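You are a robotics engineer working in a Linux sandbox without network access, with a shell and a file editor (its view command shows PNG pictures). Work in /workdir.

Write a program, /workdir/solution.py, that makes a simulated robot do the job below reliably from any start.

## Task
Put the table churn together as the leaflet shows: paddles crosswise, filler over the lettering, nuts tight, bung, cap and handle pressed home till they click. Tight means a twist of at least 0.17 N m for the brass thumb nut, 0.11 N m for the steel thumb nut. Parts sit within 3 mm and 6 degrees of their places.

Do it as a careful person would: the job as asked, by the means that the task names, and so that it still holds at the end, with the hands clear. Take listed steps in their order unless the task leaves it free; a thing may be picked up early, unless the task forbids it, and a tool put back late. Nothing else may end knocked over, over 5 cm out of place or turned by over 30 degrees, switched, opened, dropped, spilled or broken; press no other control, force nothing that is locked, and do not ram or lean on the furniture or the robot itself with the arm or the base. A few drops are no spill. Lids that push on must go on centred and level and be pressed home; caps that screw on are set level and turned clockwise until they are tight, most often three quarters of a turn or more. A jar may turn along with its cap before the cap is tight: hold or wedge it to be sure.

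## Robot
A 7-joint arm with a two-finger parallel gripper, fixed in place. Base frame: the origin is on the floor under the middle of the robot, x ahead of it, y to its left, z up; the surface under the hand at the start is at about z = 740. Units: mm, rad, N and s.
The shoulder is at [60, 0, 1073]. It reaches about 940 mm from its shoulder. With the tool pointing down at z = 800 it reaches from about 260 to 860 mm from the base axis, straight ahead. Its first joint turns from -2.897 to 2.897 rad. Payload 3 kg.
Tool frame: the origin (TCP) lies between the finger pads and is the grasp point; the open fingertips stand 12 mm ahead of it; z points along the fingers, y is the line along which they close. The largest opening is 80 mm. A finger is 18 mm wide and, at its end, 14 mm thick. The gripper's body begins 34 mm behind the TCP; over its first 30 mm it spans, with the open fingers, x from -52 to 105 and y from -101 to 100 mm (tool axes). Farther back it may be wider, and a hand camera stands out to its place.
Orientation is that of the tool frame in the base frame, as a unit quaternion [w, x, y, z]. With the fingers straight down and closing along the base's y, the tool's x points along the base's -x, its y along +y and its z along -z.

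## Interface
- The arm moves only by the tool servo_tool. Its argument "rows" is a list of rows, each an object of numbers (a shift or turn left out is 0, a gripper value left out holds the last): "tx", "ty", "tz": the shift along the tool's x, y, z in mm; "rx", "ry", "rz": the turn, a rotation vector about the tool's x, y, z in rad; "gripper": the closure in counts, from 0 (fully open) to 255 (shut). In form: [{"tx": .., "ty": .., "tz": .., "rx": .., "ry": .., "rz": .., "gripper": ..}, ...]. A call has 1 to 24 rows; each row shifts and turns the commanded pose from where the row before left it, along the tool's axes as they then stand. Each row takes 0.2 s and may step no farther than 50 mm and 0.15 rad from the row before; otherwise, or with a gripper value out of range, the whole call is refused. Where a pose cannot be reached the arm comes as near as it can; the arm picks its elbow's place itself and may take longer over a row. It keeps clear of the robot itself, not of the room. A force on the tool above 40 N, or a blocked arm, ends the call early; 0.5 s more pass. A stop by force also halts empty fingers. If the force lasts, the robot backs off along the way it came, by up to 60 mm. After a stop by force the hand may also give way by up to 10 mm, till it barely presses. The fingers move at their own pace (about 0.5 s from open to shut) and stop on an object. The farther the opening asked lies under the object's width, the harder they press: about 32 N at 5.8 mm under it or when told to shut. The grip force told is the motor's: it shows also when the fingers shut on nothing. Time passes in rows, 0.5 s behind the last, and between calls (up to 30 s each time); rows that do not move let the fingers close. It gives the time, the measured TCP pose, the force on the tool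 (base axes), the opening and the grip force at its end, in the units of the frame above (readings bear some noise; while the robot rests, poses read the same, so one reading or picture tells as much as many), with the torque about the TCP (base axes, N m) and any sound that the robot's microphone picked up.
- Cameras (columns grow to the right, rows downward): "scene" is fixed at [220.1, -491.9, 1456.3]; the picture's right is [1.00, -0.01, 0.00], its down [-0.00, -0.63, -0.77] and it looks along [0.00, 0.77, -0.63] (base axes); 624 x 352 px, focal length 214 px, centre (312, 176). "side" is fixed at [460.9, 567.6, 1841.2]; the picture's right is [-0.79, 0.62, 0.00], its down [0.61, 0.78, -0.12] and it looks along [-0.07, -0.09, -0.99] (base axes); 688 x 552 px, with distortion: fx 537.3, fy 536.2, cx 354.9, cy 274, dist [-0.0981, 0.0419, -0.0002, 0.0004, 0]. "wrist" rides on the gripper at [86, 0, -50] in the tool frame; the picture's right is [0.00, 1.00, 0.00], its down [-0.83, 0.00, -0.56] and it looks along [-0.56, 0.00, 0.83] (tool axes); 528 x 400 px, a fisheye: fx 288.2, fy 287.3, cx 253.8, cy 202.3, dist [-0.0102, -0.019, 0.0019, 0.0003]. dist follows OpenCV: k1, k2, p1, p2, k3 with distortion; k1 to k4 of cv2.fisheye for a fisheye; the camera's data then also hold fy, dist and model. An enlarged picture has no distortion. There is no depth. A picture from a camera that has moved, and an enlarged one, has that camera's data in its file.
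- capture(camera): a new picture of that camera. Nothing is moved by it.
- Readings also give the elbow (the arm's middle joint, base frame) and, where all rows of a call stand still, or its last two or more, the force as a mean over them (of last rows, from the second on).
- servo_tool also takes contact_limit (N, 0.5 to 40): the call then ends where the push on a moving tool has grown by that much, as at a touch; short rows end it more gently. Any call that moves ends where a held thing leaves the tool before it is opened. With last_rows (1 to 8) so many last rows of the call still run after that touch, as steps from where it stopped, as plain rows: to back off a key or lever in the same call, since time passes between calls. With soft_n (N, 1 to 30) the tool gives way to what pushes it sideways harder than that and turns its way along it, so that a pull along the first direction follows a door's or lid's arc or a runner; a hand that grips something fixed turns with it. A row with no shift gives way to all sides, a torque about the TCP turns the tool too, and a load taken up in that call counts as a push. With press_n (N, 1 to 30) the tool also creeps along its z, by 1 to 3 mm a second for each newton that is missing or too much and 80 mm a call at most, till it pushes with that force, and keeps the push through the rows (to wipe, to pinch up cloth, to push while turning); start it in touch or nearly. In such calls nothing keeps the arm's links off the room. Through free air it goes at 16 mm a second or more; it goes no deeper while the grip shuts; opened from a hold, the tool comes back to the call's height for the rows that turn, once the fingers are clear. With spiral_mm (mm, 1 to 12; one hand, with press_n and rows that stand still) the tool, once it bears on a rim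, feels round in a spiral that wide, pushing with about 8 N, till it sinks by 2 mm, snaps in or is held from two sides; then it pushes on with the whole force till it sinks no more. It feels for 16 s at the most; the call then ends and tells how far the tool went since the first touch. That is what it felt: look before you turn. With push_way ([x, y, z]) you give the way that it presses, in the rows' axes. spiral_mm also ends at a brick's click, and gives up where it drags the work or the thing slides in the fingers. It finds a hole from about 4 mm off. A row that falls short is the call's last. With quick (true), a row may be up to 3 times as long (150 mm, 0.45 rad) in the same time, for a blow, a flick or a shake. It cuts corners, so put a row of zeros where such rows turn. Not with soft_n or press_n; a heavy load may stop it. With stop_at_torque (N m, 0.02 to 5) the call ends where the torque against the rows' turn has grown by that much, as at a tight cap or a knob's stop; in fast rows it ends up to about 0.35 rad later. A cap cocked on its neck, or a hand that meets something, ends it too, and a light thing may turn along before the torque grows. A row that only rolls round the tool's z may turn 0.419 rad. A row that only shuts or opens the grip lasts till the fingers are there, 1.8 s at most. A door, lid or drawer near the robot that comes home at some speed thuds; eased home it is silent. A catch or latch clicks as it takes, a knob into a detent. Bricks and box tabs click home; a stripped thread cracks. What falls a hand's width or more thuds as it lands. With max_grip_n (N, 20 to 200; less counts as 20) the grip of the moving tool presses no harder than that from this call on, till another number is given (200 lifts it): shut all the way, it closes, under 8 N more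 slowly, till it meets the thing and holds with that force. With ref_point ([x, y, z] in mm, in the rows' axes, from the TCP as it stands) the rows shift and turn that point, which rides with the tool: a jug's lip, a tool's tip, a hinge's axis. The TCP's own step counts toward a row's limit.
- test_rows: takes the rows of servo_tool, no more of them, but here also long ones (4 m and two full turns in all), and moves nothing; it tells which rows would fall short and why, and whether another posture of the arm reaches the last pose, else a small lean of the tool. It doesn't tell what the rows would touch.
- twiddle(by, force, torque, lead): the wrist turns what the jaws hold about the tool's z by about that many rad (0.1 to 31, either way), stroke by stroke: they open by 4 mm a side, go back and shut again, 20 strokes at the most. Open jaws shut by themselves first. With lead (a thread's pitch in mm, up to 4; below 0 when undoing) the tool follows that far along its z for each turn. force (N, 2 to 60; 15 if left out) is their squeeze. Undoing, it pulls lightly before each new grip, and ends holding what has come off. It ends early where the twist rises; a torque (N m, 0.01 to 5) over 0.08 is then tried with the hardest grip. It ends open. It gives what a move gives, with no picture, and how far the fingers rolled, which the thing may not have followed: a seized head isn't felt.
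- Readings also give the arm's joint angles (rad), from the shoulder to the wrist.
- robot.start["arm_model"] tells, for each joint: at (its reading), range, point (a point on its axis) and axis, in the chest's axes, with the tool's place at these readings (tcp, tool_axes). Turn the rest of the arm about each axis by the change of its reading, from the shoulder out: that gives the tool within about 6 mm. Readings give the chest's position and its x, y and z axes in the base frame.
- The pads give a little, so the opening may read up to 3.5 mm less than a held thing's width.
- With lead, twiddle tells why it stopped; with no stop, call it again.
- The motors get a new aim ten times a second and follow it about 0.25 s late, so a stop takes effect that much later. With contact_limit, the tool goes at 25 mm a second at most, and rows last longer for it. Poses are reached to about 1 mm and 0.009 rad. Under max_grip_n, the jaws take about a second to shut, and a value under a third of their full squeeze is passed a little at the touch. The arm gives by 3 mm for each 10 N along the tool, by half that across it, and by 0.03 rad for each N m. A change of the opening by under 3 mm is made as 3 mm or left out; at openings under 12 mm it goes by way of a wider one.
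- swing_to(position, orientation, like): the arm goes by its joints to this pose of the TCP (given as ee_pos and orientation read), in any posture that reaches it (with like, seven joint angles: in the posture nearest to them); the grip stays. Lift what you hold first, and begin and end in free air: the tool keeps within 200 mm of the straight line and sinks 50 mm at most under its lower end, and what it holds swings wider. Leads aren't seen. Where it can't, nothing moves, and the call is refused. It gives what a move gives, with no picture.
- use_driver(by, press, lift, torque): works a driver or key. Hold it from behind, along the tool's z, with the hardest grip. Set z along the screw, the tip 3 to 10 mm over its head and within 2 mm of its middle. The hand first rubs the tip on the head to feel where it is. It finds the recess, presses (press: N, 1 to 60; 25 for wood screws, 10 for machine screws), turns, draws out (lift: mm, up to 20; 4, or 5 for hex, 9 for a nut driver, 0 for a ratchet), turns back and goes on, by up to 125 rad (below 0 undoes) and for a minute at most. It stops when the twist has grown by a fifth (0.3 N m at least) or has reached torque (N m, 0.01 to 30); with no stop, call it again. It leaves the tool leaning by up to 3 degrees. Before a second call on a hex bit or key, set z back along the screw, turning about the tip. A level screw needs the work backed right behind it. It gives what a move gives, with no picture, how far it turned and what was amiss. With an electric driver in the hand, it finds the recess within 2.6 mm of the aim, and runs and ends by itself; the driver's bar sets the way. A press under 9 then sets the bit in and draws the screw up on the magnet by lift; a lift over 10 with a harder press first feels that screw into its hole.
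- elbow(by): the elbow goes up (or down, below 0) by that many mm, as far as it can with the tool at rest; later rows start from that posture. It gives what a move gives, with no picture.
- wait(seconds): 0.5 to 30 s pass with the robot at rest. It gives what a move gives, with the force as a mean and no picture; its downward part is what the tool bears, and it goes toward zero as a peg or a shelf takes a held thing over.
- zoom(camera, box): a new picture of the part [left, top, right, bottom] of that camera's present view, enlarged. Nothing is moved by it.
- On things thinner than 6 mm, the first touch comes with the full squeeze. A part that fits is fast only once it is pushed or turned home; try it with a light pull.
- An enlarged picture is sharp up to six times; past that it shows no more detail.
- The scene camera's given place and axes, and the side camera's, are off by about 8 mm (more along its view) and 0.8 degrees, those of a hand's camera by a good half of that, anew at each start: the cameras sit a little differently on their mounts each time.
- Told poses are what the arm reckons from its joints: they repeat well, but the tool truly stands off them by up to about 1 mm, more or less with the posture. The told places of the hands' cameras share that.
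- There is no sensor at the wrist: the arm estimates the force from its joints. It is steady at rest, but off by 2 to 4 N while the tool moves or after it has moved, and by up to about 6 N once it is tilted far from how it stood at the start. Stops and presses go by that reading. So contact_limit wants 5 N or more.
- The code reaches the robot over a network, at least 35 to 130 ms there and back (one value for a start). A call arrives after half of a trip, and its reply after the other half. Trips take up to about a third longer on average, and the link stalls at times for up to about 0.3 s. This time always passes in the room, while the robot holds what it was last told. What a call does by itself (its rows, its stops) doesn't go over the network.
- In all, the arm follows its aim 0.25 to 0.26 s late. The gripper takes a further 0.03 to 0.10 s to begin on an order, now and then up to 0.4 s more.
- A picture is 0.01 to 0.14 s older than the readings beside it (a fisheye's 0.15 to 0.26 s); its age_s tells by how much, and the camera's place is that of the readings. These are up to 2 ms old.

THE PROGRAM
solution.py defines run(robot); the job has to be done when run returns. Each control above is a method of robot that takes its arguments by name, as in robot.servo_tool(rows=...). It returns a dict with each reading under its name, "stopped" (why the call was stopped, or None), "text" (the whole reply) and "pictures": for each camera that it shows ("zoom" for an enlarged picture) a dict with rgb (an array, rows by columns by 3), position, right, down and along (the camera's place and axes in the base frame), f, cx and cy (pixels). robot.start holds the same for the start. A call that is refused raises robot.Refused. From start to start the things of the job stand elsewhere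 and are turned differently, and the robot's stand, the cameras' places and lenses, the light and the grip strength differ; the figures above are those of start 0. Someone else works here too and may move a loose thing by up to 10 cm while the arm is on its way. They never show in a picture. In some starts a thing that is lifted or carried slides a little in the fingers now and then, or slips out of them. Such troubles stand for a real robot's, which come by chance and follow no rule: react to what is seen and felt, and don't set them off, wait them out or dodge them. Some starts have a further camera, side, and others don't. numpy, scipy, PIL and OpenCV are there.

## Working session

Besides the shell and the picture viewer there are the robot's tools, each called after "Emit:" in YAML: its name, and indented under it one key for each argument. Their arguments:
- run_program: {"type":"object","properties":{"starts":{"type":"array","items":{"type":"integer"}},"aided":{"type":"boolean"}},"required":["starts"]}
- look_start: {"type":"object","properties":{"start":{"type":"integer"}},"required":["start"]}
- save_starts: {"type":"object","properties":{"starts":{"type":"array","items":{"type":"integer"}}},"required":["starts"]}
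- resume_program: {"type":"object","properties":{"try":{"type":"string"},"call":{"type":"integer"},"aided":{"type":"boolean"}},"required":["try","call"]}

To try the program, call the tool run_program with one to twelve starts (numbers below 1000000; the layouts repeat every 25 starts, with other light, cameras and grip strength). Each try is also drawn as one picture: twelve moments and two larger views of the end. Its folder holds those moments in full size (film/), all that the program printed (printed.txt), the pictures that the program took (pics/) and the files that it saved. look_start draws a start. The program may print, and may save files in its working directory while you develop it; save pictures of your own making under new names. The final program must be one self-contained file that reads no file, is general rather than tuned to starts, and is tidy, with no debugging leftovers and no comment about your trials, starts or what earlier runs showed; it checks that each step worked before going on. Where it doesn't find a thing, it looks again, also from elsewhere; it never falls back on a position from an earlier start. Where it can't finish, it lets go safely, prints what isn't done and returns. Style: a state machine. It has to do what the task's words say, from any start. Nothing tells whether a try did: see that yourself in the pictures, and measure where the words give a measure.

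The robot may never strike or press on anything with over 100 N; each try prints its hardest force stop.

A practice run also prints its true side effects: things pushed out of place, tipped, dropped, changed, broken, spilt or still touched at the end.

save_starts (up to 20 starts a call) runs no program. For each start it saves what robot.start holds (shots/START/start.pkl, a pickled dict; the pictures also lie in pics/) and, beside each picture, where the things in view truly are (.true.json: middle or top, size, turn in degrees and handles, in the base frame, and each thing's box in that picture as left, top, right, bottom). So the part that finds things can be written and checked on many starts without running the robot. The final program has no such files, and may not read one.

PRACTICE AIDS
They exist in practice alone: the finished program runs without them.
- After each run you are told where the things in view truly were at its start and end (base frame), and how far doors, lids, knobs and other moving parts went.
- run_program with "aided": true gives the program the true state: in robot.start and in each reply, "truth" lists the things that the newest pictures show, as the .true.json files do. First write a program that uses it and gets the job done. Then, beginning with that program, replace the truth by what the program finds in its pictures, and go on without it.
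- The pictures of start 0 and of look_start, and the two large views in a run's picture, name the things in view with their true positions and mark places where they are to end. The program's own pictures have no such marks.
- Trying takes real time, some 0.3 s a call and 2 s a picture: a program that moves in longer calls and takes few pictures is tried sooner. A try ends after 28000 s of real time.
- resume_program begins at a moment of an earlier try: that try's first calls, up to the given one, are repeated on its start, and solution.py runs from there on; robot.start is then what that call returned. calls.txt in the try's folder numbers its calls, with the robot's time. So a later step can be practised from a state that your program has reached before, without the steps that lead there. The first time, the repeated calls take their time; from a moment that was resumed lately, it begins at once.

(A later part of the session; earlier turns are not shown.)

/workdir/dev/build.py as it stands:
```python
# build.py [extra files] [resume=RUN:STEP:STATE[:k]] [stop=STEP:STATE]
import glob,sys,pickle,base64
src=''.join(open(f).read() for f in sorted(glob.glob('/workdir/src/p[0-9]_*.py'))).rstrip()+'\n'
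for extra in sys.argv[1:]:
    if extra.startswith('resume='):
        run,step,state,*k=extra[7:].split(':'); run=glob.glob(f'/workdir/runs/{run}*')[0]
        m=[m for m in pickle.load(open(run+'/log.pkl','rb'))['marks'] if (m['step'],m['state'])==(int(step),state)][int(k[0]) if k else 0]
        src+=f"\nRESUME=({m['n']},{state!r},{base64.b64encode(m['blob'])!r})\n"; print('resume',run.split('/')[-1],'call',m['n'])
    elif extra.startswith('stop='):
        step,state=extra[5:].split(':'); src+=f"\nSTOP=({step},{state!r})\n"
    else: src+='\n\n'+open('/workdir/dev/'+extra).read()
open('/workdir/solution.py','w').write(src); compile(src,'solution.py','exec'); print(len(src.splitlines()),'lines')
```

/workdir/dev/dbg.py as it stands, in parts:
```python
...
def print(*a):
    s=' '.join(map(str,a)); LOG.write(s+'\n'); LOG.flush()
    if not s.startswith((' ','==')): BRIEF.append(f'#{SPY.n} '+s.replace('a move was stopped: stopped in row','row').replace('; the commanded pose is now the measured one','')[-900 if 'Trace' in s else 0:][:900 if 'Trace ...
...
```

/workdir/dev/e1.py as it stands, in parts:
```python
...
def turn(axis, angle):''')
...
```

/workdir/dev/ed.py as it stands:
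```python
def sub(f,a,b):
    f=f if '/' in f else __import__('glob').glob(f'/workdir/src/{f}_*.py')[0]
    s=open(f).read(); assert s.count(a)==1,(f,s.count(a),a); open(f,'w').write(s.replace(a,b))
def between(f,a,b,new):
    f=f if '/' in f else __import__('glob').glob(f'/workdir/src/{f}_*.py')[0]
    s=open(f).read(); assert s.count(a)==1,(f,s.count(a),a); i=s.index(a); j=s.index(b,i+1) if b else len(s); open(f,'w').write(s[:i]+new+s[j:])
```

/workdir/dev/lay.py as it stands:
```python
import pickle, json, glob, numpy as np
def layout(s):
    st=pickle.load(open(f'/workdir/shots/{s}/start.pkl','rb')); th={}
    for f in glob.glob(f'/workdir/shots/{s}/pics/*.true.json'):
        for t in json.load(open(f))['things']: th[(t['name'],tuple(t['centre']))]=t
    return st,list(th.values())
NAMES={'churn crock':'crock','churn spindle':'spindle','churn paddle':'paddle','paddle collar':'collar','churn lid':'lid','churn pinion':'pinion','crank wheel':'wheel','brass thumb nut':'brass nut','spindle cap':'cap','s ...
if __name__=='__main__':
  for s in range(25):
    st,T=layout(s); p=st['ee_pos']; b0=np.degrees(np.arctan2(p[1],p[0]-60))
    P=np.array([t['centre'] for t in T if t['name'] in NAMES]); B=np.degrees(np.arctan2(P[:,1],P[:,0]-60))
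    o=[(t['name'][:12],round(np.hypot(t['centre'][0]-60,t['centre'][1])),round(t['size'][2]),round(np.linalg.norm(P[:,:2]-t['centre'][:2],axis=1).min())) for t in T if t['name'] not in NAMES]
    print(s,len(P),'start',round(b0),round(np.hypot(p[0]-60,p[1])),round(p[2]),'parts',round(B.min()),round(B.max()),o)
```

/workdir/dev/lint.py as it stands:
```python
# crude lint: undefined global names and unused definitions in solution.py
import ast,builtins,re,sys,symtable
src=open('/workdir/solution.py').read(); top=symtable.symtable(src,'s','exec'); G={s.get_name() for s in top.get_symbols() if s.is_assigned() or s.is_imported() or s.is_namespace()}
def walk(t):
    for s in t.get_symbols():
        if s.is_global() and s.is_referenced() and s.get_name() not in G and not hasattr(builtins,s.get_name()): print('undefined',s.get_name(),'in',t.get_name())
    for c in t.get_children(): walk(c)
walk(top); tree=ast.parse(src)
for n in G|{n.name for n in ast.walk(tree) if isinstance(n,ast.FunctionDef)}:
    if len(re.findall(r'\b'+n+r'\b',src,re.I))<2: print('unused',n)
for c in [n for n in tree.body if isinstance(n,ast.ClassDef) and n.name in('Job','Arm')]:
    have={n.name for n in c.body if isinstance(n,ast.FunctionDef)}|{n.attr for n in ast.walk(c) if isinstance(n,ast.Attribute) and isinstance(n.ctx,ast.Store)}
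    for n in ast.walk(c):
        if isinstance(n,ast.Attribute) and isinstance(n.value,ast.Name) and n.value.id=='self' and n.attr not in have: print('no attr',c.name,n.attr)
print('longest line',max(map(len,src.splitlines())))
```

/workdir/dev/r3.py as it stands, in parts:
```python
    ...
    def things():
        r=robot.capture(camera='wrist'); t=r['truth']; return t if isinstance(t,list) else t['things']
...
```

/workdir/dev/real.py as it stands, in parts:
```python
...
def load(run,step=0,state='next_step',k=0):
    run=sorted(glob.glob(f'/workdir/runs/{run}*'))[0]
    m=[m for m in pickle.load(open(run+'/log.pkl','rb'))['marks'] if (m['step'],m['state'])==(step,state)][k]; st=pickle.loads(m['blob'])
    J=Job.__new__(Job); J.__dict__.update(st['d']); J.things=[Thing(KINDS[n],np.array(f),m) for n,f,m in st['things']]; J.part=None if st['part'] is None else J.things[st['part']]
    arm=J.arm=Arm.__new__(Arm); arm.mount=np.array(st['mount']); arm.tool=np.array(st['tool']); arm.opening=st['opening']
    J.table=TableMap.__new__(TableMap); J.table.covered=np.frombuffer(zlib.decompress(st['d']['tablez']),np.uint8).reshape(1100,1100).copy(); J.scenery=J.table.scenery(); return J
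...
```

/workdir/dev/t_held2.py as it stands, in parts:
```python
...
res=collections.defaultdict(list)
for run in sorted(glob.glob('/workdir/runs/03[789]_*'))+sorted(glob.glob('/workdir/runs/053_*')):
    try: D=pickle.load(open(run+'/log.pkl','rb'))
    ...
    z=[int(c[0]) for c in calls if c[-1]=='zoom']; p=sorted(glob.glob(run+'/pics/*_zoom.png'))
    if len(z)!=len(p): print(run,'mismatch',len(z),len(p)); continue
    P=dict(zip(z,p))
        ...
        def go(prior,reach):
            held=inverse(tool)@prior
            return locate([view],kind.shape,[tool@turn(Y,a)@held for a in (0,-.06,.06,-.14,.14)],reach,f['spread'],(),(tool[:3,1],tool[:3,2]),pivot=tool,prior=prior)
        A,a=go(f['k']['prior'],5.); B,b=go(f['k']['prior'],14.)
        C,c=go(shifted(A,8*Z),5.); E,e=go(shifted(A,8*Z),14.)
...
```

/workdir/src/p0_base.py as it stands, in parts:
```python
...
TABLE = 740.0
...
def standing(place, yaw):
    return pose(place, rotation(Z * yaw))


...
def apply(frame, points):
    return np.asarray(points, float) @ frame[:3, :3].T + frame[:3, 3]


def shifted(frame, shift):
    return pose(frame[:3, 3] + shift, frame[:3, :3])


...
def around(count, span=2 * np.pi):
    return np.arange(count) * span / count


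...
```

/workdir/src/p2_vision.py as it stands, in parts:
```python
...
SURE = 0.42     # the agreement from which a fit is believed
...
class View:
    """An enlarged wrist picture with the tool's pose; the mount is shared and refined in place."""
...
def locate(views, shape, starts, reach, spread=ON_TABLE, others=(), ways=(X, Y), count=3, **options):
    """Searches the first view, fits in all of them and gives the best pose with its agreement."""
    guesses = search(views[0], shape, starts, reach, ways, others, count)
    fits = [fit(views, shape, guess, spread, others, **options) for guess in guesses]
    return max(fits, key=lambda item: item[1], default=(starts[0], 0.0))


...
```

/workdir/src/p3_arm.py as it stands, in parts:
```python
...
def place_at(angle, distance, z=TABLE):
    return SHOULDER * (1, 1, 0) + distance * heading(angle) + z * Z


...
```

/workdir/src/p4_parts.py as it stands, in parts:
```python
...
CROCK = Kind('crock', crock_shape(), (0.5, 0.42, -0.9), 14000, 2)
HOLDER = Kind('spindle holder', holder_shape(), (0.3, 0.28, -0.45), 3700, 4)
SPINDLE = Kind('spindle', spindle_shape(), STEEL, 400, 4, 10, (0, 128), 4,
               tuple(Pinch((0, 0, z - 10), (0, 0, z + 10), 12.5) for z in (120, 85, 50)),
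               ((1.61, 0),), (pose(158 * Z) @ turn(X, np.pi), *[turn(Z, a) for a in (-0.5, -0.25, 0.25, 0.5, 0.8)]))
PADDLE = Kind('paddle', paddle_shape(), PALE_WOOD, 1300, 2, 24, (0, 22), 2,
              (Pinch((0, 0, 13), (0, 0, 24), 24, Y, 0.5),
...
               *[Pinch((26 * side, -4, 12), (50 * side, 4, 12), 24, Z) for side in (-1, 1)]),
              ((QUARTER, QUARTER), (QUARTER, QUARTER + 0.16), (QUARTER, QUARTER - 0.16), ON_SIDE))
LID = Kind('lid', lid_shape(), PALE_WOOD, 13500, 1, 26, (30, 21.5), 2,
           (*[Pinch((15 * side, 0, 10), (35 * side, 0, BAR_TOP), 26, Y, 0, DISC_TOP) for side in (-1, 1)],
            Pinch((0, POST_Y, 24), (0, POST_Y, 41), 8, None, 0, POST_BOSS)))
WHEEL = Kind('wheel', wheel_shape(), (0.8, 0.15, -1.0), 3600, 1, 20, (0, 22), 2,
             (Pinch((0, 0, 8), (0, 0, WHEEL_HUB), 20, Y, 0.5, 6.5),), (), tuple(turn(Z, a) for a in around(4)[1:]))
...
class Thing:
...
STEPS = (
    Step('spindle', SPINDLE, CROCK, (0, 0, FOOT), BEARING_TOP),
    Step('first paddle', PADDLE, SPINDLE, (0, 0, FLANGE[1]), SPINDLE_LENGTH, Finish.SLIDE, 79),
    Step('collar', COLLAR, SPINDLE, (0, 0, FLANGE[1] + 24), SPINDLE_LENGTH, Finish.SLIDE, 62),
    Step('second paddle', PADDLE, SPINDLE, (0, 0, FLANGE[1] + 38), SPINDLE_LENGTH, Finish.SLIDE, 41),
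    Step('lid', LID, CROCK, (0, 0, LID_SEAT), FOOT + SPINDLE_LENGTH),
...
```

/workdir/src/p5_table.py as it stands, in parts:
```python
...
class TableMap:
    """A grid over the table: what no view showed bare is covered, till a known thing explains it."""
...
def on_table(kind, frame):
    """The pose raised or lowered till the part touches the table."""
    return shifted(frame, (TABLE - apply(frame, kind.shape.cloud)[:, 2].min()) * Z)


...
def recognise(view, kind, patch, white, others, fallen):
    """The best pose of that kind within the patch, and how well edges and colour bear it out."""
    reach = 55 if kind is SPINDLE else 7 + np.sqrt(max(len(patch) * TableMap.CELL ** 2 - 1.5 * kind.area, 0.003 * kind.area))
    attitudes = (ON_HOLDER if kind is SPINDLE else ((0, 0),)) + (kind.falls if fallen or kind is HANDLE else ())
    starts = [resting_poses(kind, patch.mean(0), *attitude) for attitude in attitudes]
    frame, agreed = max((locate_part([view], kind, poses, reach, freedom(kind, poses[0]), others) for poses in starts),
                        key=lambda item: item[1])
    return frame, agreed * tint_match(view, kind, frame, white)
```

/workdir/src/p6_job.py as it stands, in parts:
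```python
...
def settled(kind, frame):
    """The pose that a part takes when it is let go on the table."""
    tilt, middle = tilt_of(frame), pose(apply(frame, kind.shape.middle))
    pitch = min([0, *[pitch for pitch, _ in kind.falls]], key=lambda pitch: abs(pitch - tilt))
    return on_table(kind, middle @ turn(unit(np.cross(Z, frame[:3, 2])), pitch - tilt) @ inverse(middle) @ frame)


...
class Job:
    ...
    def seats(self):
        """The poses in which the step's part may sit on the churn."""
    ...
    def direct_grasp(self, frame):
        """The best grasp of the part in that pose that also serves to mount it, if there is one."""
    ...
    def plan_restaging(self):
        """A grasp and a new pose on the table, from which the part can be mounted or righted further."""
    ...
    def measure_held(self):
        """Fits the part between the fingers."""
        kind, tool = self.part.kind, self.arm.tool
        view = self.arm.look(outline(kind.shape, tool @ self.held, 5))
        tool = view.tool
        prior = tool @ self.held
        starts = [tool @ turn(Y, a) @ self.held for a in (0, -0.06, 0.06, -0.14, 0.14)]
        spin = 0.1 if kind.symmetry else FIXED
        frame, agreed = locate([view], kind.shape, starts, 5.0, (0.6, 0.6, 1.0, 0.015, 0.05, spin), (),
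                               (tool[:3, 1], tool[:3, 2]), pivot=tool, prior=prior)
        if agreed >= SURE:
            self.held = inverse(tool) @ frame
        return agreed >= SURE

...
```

```bash
cd /workdir/dev; python3 - <<'E'
s=open('t_held2.py').read()
s=s.replace("B,b=go(f['k']['prior'],14.)","\n        if abs(a-f['s'])>.03 or a<SURE: continue\n        B,b=go(f['k']['prior'],14.)").replace("5.); \n","5.)\n")
s=s.replace("glob.glob('/workdir/runs/03[789]_*'))+sorted(glob.glob('/workdir/runs/053_*'))","glob.glob('/workdir/runs/03[4-9]_*'))+sorted(glob.glob('/workdir/runs/04*_*'))+sorted(glob.glob('/workdir/runs/05[36]_*'))")
s=s.replace("print(run,'mismatch',len(z),len(p)); ","")
s+="""
    print('    narrow err',np.sort(r[r[:,3]>=SURE,4]).round(1)[::-1][:10],'both',np.sort(best[np.maximum(r[:,3],r[:,5])>=SURE]).round(1)[::-1][:6])
"""
open('t_held2.py','w').write(s)
E
time python3 t_held2.py
```

```text
053_start117 151 collar 0.68 0.68 1.1
spindle 15 agree min/med 0.64 0.72 | slid 8: narrow false 15 narrow max false 0.67 both false 1
    narrow err [4.9 4.4 4.3 4.1 4.1 3.8 3.8 3.5 3.5 3.4] both [5.4 0.5 0.4 0.3 0.3 0.3]
paddle 27 agree min/med 0.6 0.74 | slid 8: narrow false 15 narrow max false 0.77 both false 0
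    narrow err [13.6  3.5  3.5  3.4  3.4  3.3  3.2  3.1  3.   3. ] both [0.7 0.7 0.5 0.4 0.4 0.3]
collar 11 agree min/med 0.68 0.7 | slid 8: narrow false 6 narrow max false 0.54 both false 1
    narrow err [12.6 12.5 12.5 12.4 12.4 12.1] both [1.2 0.3 0.3 0.2 0.2 0.2]
lid 16 agree min/med 0.64 0.68 | slid 8: narrow false 1 narrow max false 0.45 both false 0
    narrow err [7.6 0.4 0.4 0.3 0.2 0.2 0.2 0.1 0.1] both [0.4 0.3 0.2 0.1 0.1 0.1]
brass nut 19 agree min/med 0.62 0.68 | slid 8: narrow false 0 narrow max false 0.39 both false 0
    narrow err [] both [0.8 0.8 0.7 0.7 0.6 0.5]
bung 6 agree min/med 0.7 0.77 | slid 8: narrow false 0 narrow max false 0.32 both false 0
    narrow err [] both [0.3 0.3 0.2 0.2 0.2 0.1]
pinion 6 agree min/med 0.81 0.83 | slid 8: narrow false 0 narrow max false 0.42 both false 0
    narrow err [] both [0.4 0.4 0.3 0.3 0.3 0.2]
cap 7 agree min/med 0.68 0.73 | slid 8: narrow false 5 narrow max false 0.57 both false 1
    narrow err [11.9 11.  11.  10.6  7.1] both [11.9  0.2  0.1  0.1  0.1  0.1]
wheel 6 agree min/med 0.66 0.71 | slid 8: narrow false 4 narrow max false 0.53 both false 0
    narrow err [3.7 3.3 3.3 3.2] both [0.5 0.4 0.3 0.3 0.2 0.1]
steel nut 7 agree min/med 0.71 0.72 | slid 8: narrow false 0 narrow max false 0.32 both false 0
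    narrow err [] both [0.8 0.6 0.5 0.5 0.4 0.4]
handle 13 agree min/med 0.68 0.73 | slid 8: narrow false 6 narrow max false 0.5 both false 5
    narrow err [11.5  8.3  7.6  7.3  4.1  3.1] both [8.3 7.6 7.3 5.5 4.1 0.8]
real	1m9.587s
user	1m6.177s
sys	0m3.341s
```

```bash
cd /workdir/dev; python3 - <<'E'
s=open('t_held2.py').read()
s=s.replace("reach,f['spread'],()","reach,f['spread'] if reach<6 else (*f['spread'][:2],8.,*f['spread'][3:]),()")
open('t_held3.py','w').write(s)
E
time python3 t_held3.py
```

```text
053_start117 828 handle 0.86 0.87 0.9
spindle 15 agree min/med 0.64 0.72 | slid 8: narrow false 15 narrow max false 0.67 both false 1
    narrow err [4.9 4.4 4.3 4.1 4.1 3.8 3.8 3.5 3.5 3.4] both [1.8 0.3 0.2 0.2 0.1 0.1]
paddle 27 agree min/med 0.6 0.74 | slid 8: narrow false 15 narrow max false 0.77 both false 1
    narrow err [13.6  3.5  3.5  3.4  3.4  3.3  3.2  3.1  3.   3. ] both [1.2 1.  0.1 0.1 0.1 0. ]
collar 11 agree min/med 0.68 0.7 | slid 8: narrow false 6 narrow max false 0.54 both false 0
    narrow err [12.6 12.5 12.5 12.4 12.4 12.1] both [0.2 0.2 0.1 0.1 0.1 0.1]
lid 16 agree min/med 0.64 0.68 | slid 8: narrow false 1 narrow max false 0.45 both false 0
    narrow err [7.6 0.4 0.4 0.3 0.2 0.2 0.2 0.1 0.1] both [0.9 0.8 0.6 0.5 0.4 0.4]
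brass nut 19 agree min/med 0.62 0.68 | slid 8: narrow false 0 narrow max false 0.39 both false 0
    narrow err [] both [0.3 0.2 0.2 0.1 0.1 0.1]
bung 6 agree min/med 0.7 0.77 | slid 8: narrow false 0 narrow max false 0.32 both false 0
    narrow err [] both [0. 0. 0. 0. 0. 0.]
pinion 6 agree min/med 0.81 0.83 | slid 8: narrow false 0 narrow max false 0.42 both false 0
    narrow err [] both [0.1 0.1 0.  0.  0.  0. ]
cap 7 agree min/med 0.68 0.73 | slid 8: narrow false 5 narrow max false 0.57 both false 1
    narrow err [11.9 11.  11.  10.6  7.1] both [11.9  0.   0.   0.   0.   0. ]
wheel 6 agree min/med 0.66 0.71 | slid 8: narrow false 4 narrow max false 0.53 both false 0
    narrow err [3.7 3.3 3.3 3.2] both [0.1 0.1 0.1 0.  0.  0. ]
steel nut 7 agree min/med 0.71 0.72 | slid 8: narrow false 0 narrow max false 0.32 both false 0
    narrow err [] both [0.2 0.1 0.1 0.  0.  0. ]
handle 13 agree min/med 0.68 0.73 | slid 8: narrow false 6 narrow max false 0.5 both false 6
    narrow err [11.5  8.3  7.6  7.3  4.1  3.1] both [8.3 7.6 7.3 6.1 6.1 3.9]
real	1m9.262s
user	1m5.969s
sys	0m3.354s
```

```bash
cd /workdir/dev; cat > e12.py <<'E'
from ed import *
sub('p6','''        """Fits the part between the fingers."""''','''        """Fits the part between the fingers, where it was gripped or slid down from there."""''')
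sub('p6','''        frame, agreed = locate([view], kind.shape, starts, 5.0, (0.6, 0.6, 1.0, 0.015, 0.05, spin), (),
                               (tool[:3, 1], tool[:3, 2]), pivot=tool, prior=prior)
''','''        kept, slid = (locate([view], kind.shape, starts, reach, (0.6, 0.6, slide, 0.015, 0.05, spin), (),
                             (tool[:3, 1], tool[:3, 2]), pivot=tool, prior=prior) for reach, slide in ((5.0, 1.0), (14.0, 8.0)))
        frame, agreed = slid if slid[1] > kept[1] + 0.03 else kept
''')
sub('p5','''    reach = 55 if kind is SPINDLE else 7 + np.sqrt(max(len(patch) * TableMap.CELL ** 2 - 1.5 * kind.area, 0.003 * kind.area))
''','''    area = len(patch) * TableMap.CELL ** 2
    reach = 55 if kind is SPINDLE else 7 + np.sqrt(max(area - 1.5 * kind.area, 0.1 * (kind.area - area), 0.003 * kind.area))
''')
E
python3 e12.py; grep -n "patch#\(36\|50\|77\) " /workdir/runs/056_start127/log.txt; grep -n "crock" /workdir/runs/056_start127/log.txt | head -12
cat > t_p4.py <<'E'
from real import *
from PIL import Image
import re
run='/workdir/runs/056_start127'; D=pickle.load(open(run+'/log.pkl','rb'))
calls=[l.split() for l in open(run+'/calls.txt') if l.split() and l.split()[0].isdigit()]
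z=[int(c[0]) for c in calls if c[-1]=='zoom']; p=sorted(glob.glob(run+'/pics/*_zoom.png')); P=dict(zip(z,p)); print(len(z),len(p))
white=[pickle.loads(m['blob'])['d']['white'] for m in D['marks']][2]
for l in open(run+'/log.txt'):
    m=re.match(r'\s*patch#(\d+) A=(\d+) \[ *(-?[\d.]+) +(-?[\d.]+) *\]',l)
    if m and int(m[2])>7000:
        n=int(m[1]); v=D['views'][n]; pic=json.load(open(P[n][:-4]+'.json')); pic['rgb']=np.array(Image.open(P[n]).convert('RGB'))
        view=View(pic,v['tool'],v['w'],v['mount']); patch=np.tile([float(m[3]),float(m[4]),TABLE],(int(m[2])//4,1))
        print(n,m[2],patch[0],[(k.name,round(s,2),F[:2,3].round()) for k in (CROCK,LID,WHEEL,HOLDER) for F,s in [recognise(view,k,patch,white,[],False)]])
E
python3 t_p4.py
```

```text
5:   patch#36 A=9828 [562. 432.] ('churn crock', 21) [ 0.28  0.38 -0.8 ] spindle holder=0.24/t0.0 crock=0.16/t0.0 wheel=0.13/t0.0 3.3s
6:   patch#50 A=9828 [562. 432.] ('churn crock', 21) [ 0.35  0.26 -0.83] crock=0.17/t0.0 0.9s
8:   patch#77 A=9436 [563. 430.] ('churn crock', 22) [ 0.28  0.29 -0.68] crock=0.17/t0.0 1.3s
5:   patch#36 A=9828 [562. 432.] ('churn crock', 21) [ 0.28  0.38 -0.8 ] spindle holder=0.24/t0.0 crock=0.16/t0.0 wheel=0.13/t0.0 3.3s
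6:   patch#50 A=9828 [562. 432.] ('churn crock', 21) [ 0.35  0.26 -0.83] crock=0.17/t0.0 0.9s
7:   patch#59 A=788 [486. 472.] ('churn crock', 67) [ 0.14  0.27 -0.33] handle=0.19/t1.5 paddle=0.16/t0.0 cap=0.15/t0.0 1.5s
8:   patch#77 A=9436 [563. 430.] ('churn crock', 22) [ 0.28  0.29 -0.68] crock=0.17/t0.0 1.3s
9:spindle: not found: crock, spindle
17:   patch#111 A=9312 [564. 432.] ('churn crock', 23) [ 0.25  0.22 -0.55] crock=0.16/t0.0 1.2s
18:   patch#113 A=9312 [564. 432.] ('churn crock', 23) [ 0.14  0.25 -0.32] crock=0.14/t0.0 1.2s
19:   patch#115 A=9216 [564. 432.] ('churn crock', 23) [ 0.12  0.27 -0.36] crock=0.12/t0.0 1.1s
20:spindle: not found: crock, spindle
28:   confirm#147 crock 0.59 [543. 437. 805.] tilt 0
29:   patch#147 A=13500 [546. 441.] ('churn crock', 7) [ 0.45  0.4  -0.84] crock=0.58/t0.0 1.2s
30:== study_crock [spindle] call 149 t=272 wall=226
235 235
36 9828 [562. 432. 740.] [('crock', np.float64(0.6), array([543., 438.])), ('lid', np.float64(0.15), array([543., 436.])), ('wheel', np.float64(0.13), array([562., 385.])), ('spindle holder', np.float64(0.24), array([559., 420.]))]
50 9828 [562. 432. 740.] [('crock', np.float64(0.6), array([543., 437.])), ('lid', np.float64(0.14), array([544., 436.])), ('wheel', np.float64(0.12), array([565., 404.])), ('spindle holder', np.float64(0.24), array([559., 420.]))]
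77 9436 [563. 430. 740.] [('crock', np.float64(0.6), array([543., 438.])), ('lid', np.float64(0.14), array([544., 436.])), ('wheel', np.float64(0.14), array([563., 385.])), ('spindle holder', np.float64(0.24), array([563., 421.]))]
111 9312 [564. 432. 740.] [('crock', np.float64(0.6), array([543., 438.])), ('lid', np.float64(0.14), array([544., 436.])), ('wheel', np.float64(0.13), array([560., 384.])), ('spindle holder', np.float64(0.23), array([522., 423.]))]
113 9312 [564. 432. 740.] [('crock', np.float64(0.61), array([543., 438.])), ('lid', np.float64(0.16), array([544., 436.])), ('wheel', np.float64(0.11), array([569., 387.])), ('spindle holder', np.float64(0.27), array([559., 420.]))]
115 9216 [564. 432. 740.] [('crock', np.float64(0.59), array([543., 438.])), ('lid', np.float64(0.15), array([544., 436.])), ('wheel', np.float64(0.13), array([572., 387.])), ('spindle holder', np.float64(0.25), array([559., 419.]))]
147 13500 [546. 441. 740.] [('crock', np.float64(0.59), array([543., 438.])), ('lid', np.float64(0.16), array([543., 437.])), ('wheel', np.float64(0.11), array([485., 403.])), ('spindle holder', np.float64(0.23), array([636., 535.]))]
384 15136 [853. 283. 740.] [('crock', np.float64(0.08), array([854., 274.])), ('lid', np.float64(0.7), array([853., 281.])), ('wheel', np.float64(0.15), array([817., 265.])), ('spindle holder', np.float64(0.21), array([846., 247.]))]
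425 15500 [851. 285. 740.] [('crock', np.float64(0.08), array([854., 274.])), ('lid', np.float64(0.72), array([854., 281.])), ('wheel', np.float64(0.16), array([818., 265.])), ('spindle holder', np.float64(0.21), array([847., 245.]))]
467 16012 [851. 284. 740.] [('crock', np.float64(0.07), array([854., 273.])), ('lid', np.float64(0.72), array([853., 281.])), ('wheel', np.float64(0.16), array([818., 264.])), ('spindle holder', np.float64(0.24), array([847., 243.]))]
509 15164 [852. 284. 740.] [('crock', np.float64(0.08), array([854., 272.])), ('lid', np.float64(0.71), array([853., 281.])), ('wheel', np.float64(0.15), array([817., 266.])), ('spindle holder', np.float64(0.24), array([847., 244.]))]
551 15404 [851. 285. 740.] [('crock', np.float64(0.08), array([854., 273.])), ('lid', np.float64(0.71), array([854., 281.])), ('wheel', np.float64(0.15), array([817., 265.])), ('spindle holder', np.float64(0.23), array([846., 248.]))]
591 15984 [850. 283. 740.] [('crock', np.float64(0.07), array([854., 274.])), ('lid', np.float64(0.7), array([853., 281.])), ('wheel', np.float64(0.18), array([817., 265.])), ('spindle holder', np.float64(0.2), array([845., 249.]))]
631 15268 [852. 284. 740.] [('crock', np.float64(0.08), array([854., 274.])), ('lid', np.float64(0.72), array([854., 281.])), ('wheel', np.float64(0.16), array([815., 264.])), ('spindle holder', np.float64(0.22), array([847., 245.]))]
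668 16160 [851. 282. 740.] [('crock', np.float64(0.08), array([854., 273.])), ('lid', np.float64(0.71), array([853., 281.])), ('wheel', np.float64(0.16), array([817., 265.])), ('spindle holder', np.float64(0.23), array([846., 249.]))]
711 16180 [851. 284. 740.] [('crock', np.float64(0.07), array([854., 273.])), ('lid', np.float64(0.71), array([854., 281.])), ('wheel', np.float64(0.16), array([815., 264.])), ('spindle holder', np.float64(0.23), array([847., 244.]))]
752 15288 [852. 284. 740.] [('crock', np.float64(0.08), array([854., 274.])), ('lid', np.float64(0.71), array([854., 281.])), ('wheel', np.float64(0.17), array([819., 267.])), ('spindle holder', np.float64(0.24), array([847., 244.]))]
```

```bash
cd /workdir/dev; cat > t_cov.py <<'E'
import sys,glob
SRC=sys.argv[1]
import pickle,time,json
for f in sorted(glob.glob(SRC+'/p[0-9]_*.py')): exec(compile(open(f).read(),f,'exec'))
def scene(kind,F,index):
    J=Job.__new__(Job); J.held=None; J.index=index; J.moves=0
    c=place_at(-0.3,600); crock=Thing(CROCK,standing(c,0.3),True); J.things=[crock]
    for i,s in enumerate(STEPS[:index]):
        J.index=i; J.part=Thing(s.kind,np.eye(4)); J.part.frame=J.seats()[0]; J.part.mounted=True; J.things.append(J.part)
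    J.index=index; J.part=Thing(kind,F); J.things.append(J.part)
    M=TableMap.__new__(TableMap); M.covered=np.zeros((1100,1100),np.uint8); J.table=M; J.scenery=np.zeros((0,3)); return J
def solve_it(J):
    for k in range(5):
        if J.direct_grasp(J.part.frame): return str(k)
        r=J.plan_restaging()
        if not r: return '-'
        J.part.frame=settled(J.part.kind,r[1])
    return 'L'
what=sys.argv[2]
if what=='lid':
    for d in range(800,921,20):
        print(d,''.join(solve_it(scene(LID,standing(place_at(0.6,d),0.6+a),4)) for a in around(24)),flush=True)
else:
    for kind,index in ((PADDLE,1),(BUNG,7)):
        for att in ((0,0),)+kind.falls:
            row=[]
            for d in (450,600,750,820,860):
                F=turn(Y,att[0])@turn(Z,att[1]); F=on_table(kind,shifted(F,-apply(F,kind.shape.middle)))
                row.append(''.join(solve_it(scene(kind,standing(place_at(0.6,d)*(1,1,0),0.6+a)@F,index)) for a in around(8)))
            print(kind.name,np.round(att,2),*row,flush=True)
E
(python3 t_cov.py /workdir/dev/src_bak9 parts > o1.txt 2>&1; python3 t_cov.py /workdir/dev/src_bak9 lid >> o1.txt 2>&1) & (python3 t_cov.py /workdir/src parts > o2.txt 2>&1; python3 t_cov.py /workdir/src lid >> o2.txt 2>&1); wait; cat o1.txt; echo; cat o2.txt
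```

```text
paddle [0 0] 00000000 00000000 00000000 11111111 11-111-1
paddle [1.57 1.57] 22222222 22222222 22222222 -222-222 -222-222
paddle [1.57 1.73] 22222222 22222222 22222222 -222-222 -222-223
paddle [1.57 1.41] 22222222 22222222 22222222 -222-222 -223-222
paddle [1.57 0.  ] 11111111 11111111 22111111 22211122 22211122
bung [0 0] 00000000 00000000 00000000 11111111 11111111
bung [1.57 0.  ] 11111111 11111111 22111111 22211122 2-2-1-2-
bung [3.14 0.  ] 22222222 22222222 22222222 22222222 22222222
bung [0.98 0.  ] 11111111 11111111 11111111 12-111-1 2---1---
800 000001111111111111110000
820 001111111111111111111110
840 111111111111111111111111
860 1111111111111111-----111
880 111111111111111-------11
900 11111111111111---------1
920 ---1111111--------------

paddle [0 0] 00000000 00000000 00000000 11111111 11-111-1
paddle [1.57 1.57] 22222222 22222222 22222222 -222-222 -222-222
paddle [1.57 1.73] 22222222 22222222 22222222 -222-222 -222-223
paddle [1.57 1.41] 22222222 22222222 22222222 -222-222 -223-222
paddle [1.57 0.  ] 11111111 11111111 22111111 22211122 22211122
bung [0 0] 00000000 00000000 00000000 11111111 11111111
bung [1.57 0.  ] 11111111 11111111 22111111 22211122 2-2-1-2-
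bung [3.14 0.  ] 22222222 22222222 22222222 22222222 22222222
bung [0.98 0.  ] 11111111 11111111 11111111 12-111-1 2---1---
800 000001111111111111110000
820 001111111111111111111110
840 111111111111111111111111
860 1111111111111111-----111
880 111111111111111-------11
900 11111111111111---------1
920 ---1111111--------------
```

```bash
cd /workdir/dev; diff <(cat src_bak9/p[0-9]_*.py) <(cat ../src/p[0-9]_*.py); python3 - <<'E'
from lay import *
import collections
D=collections.defaultdict(list)
for s in range(25):
    st,T=layout(s)
    for t in T:
        if t['name'] in NAMES: D[NAMES[t['name']]].append((round(np.hypot(t['centre'][0]-60,t['centre'][1])),s))
for k,v in D.items(): print(k,sorted(set(v))[::-1][:6],min(v))
E
```

```text
790a791,795
>     def clasp(self):
>         """Shuts the jaws gently on a part, and only then with their full squeeze."""
>         for force in (20.0, 200.0):
>             self.call('servo_tool', rows=[grip_row(0), {}], max_grip_n=force)
> 
845c850
<         limit = max(EASY_STRETCH, min(stretch(self.tool), 718), stretch(goal))
---
>         limit, room = max(EASY_STRETCH, min(stretch(self.tool), 718), stretch(goal)), 12 if load is None else 18
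850c855
<             if all(clearance(across(share), self.opening, cloud, load) > 12 for share in np.linspace(0, 1, count)):
---
>             if all(clearance(across(share), self.opening, cloud, load) > room for share in np.linspace(0, 1, count)):
910c915,918
<     """The line or face on which a leaning hand may take a part; with no axis to close along, it is round there."""
---
>     """The line or face on which a leaning hand may take a part; with no axis to close along, it is round there.
> 
>     It lies high enough to keep the part's top edge off the pads' rear end, where the shutting jaws would wedge it down.
>     """
966,967c974,975
<               (Pinch((0, 0, 6), (0, 0, 24), 24, Y, 0.5),
<                *[Pinch((26 * side, 0, 0), (50 * side, 0, 24), 8, Y) for side in (-1, 1)],
---
>               (Pinch((0, 0, 13), (0, 0, 24), 24, Y, 0.5),
>                *[Pinch((26 * side, 0, 13), (50 * side, 0, 24), 8, Y) for side in (-1, 1)],
972c980
<             Pinch((0, POST_Y, 24), (0, POST_Y, 41), 8, None, 0, BAR_TOP)))
---
>             Pinch((0, POST_Y, 24), (0, POST_Y, 41), 8, None, 0, POST_BOSS)))
981c989
< BUNG = round_kind('bung', bung_shape(), PALE_WOOD, 680, 29, 24, (8, 23), (ON_SIDE, ON_HEAD, (0.98, 0)))
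---
> BUNG = round_kind('bung', bung_shape(), PALE_WOOD, 680, 29, 24, (12, 23), (ON_SIDE, ON_HEAD, (0.98, 0)))
1180c1188,1189
<     reach = 55 if kind is SPINDLE else 7 + np.sqrt(max(len(patch) * TableMap.CELL ** 2 - 1.5 * kind.area, 0.003 * kind.area))
---
>     area = len(patch) * TableMap.CELL ** 2
>     reach = 55 if kind is SPINDLE else 7 + np.sqrt(max(area - 1.5 * kind.area, 0.1 * (kind.area - area), 0.003 * kind.area))
1247,1249c1256,1258
<         yaws = [np.arctan2(across[1], across[0]) + side * QUARTER + a for side in (-1, 1) for a in play]
<         ways = product(around(36) if np.linalg.norm(across) < 0.2 else yaws, spaced(-0.96, 0.96, 0.08), (3,) if upright else (3, 9))
<         for yaw, lean, short in ways:
---
>         yaws = [(np.arctan2(across[1], across[0]) + side * QUARTER + a, abs(a)) for side in (-1, 1) for a in play]
>         yaws = [(a, 0) for a in around(36)] if np.linalg.norm(across) < 0.2 else yaws
>         for (yaw, askew), lean, short in product(yaws, spaced(-0.96, 0.96, 0.08), (3,) if upright else (3, 9)):
1251c1260
<             shoulder = TABLE + floor + TIPS * np.cos(lean) + 9 * abs(np.sin(lean))
---
>             shoulder = frame[2, 3] + floor + TIPS * np.cos(lean) + 9 * abs(np.sin(lean))
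1255c1264
<             cost = awkwardness(centred) + 3 * short
---
>             cost = awkwardness(centred) + 3 * short + 15 * askew
1647c1656
<         """Fits the part between the fingers."""
---
>         """Fits the part between the fingers, where it was gripped or slid down from there."""
1654,1655c1663,1665
<         frame, agreed = locate([view], kind.shape, starts, 5.0, (0.6, 0.6, 1.0, 0.015, 0.05, spin), (),
<                                (tool[:3, 1], tool[:3, 2]), pivot=tool, prior=prior)
---
>         kept, slid = (locate([view], kind.shape, starts, reach, (0.6, 0.6, slide, 0.015, 0.05, spin), (),
>                              (tool[:3, 1], tool[:3, 2]), pivot=tool, prior=prior) for reach, slide in ((5.0, 1.0), (14.0, 8.0)))
>         frame, agreed = slid if slid[1] > kept[1] + 0.03 else kept
1746c1756
<         arm.grip(0)
---
>         arm.clasp()
1807c1817
<         """Sets the held part on the table in that pose and backs off."""
---
>         """Sets the held part on the table in that pose and backs off; it feels all the way down, as the part may hang lower."""
1813c1823,1824
<         arm.move(shifted(tool, max(8, 5 - height_over_table(tool, arm.opening)) * Z), speed=10)
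---
>         if arm.feel(shifted(tool, max(8, 5 - height_over_table(tool, arm.opening)) * Z), 9, 2.5):
>             arm.move(shifted(arm.tool, 5 * Z), rest=2)
crock [(752, 8), (696, 12), (684, 16), (683, 0), (680, 14), (669, 5)] (501, 3)
spindle [(793, 17), (790, 8), (750, 13), (748, 16), (740, 9), (740, 1)] (585, 5)
paddle [(846, 8), (831, 0), (823, 15), (813, 2), (812, 22), (800, 3)] (402, 20)
collar [(764, 14), (760, 9), (743, 11), (694, 8), (690, 24), (679, 3)] (419, 7)
lid [(862, 15), (843, 17), (841, 9), (840, 5), (840, 2), (830, 1)] (632, 7)
pinion [(852, 22), (790, 19), (785, 11), (771, 21), (769, 17), (767, 9)] (443, 14)
wheel [(778, 22), (764, 8), (732, 13), (705, 1), (702, 10), (697, 20)] (462, 11)
brass nut [(832, 10), (829, 14), (819, 18), (815, 17), (814, 5), (794, 5)] (362, 3)
cap [(814, 16), (805, 7), (777, 17), (770, 2), (752, 4), (706, 20)] (463, 21)
steel nut [(876, 12), (801, 10), (790, 15), (769, 22), (739, 7), (734, 16)] (365, 4)
handle [(805, 0), (780, 13), (753, 23), (688, 22), (677, 20), (666, 17)] (418, 7)
bung [(766, 15), (757, 1), (743, 18), (711, 12), (663, 14), (656, 21)] (422, 6)
spindle holder [(752, 16), (736, 14), (630, 18)] (630, 18)
```

```bash
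cd /workdir/dev; python3 build.py; python3 lint.py; cp ../solution.py clean_v3.py; cp -r ../src src_bak10; python3 -c "import ast;ast.parse(open('/workdir/solution.py').read());print('ok')"; grep -n "clasp\|slid\b" ../solution.py | head; time python3 plan.py 2 15 17 8 0 12
```

```text
2207 lines
longest line 143
ok
791:    def clasp(self):
1483:        """The free grasps on the churn's two lugs, by which it can be slid over the table."""
1656:        """Fits the part between the fingers, where it was gripped or slid down from there."""
1663:        kept, slid = (locate([view], kind.shape, starts, reach, (0.6, 0.6, slide, 0.015, 0.05, spin), (),
1665:        frame, agreed = slid if slid[1] > kept[1] + 0.03 else kept
1756:        arm.clasp()
2 ['second paddle r=813 w8 18>18 t0.0', 'lid r=840 w8 41>41 t0.0', 'SHIFT cap 70 143s', 'cap r=770 w18 5>5 t0.0', 'handle r=674 w21 5>5 t1.4', 'handle r=586 w21 -41>42 t0.0'] 147s
15 ['second paddle r=823 w8 14>14 t0.0', 'lid r=862 w8 23>23 t0.0', 'handle r=639 w21 -41>42 t0.0'] 3s
17 ['second paddle r=675 w8 -9>-9 t0.0', 'lid r=843 w8 37>37 t0.0', 'second brass nut r=815 w22 14>14 t0.0', 'pinion r=769 w21 5>5 t0.0', 'handle r=646 w21 28>-55 t0.0'] 5s
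8 ['SHIFT spindle 47 0s', 'second paddle r=846 w8 18>18 t0.0', 'lid r=802 w8 5>5 t0.0', 'second brass nut r=595 w22 5>5 t0.0', 'handle r=612 w21 28>-55 t0.0'] 3s
0 ['second paddle r=831 w24 18>18 t0.0', 'handle r=788 w42 14>14 t1.4', 'handle r=583 w21 -41>42 t0.0'] 3s
12 ['steel nut r=876 w20 -37>-37 t0.0', 'handle r=602 w21 -41>42 t0.0'] 2s
real	2m43.710s
user	2m21.480s
sys	0m22.275s
```

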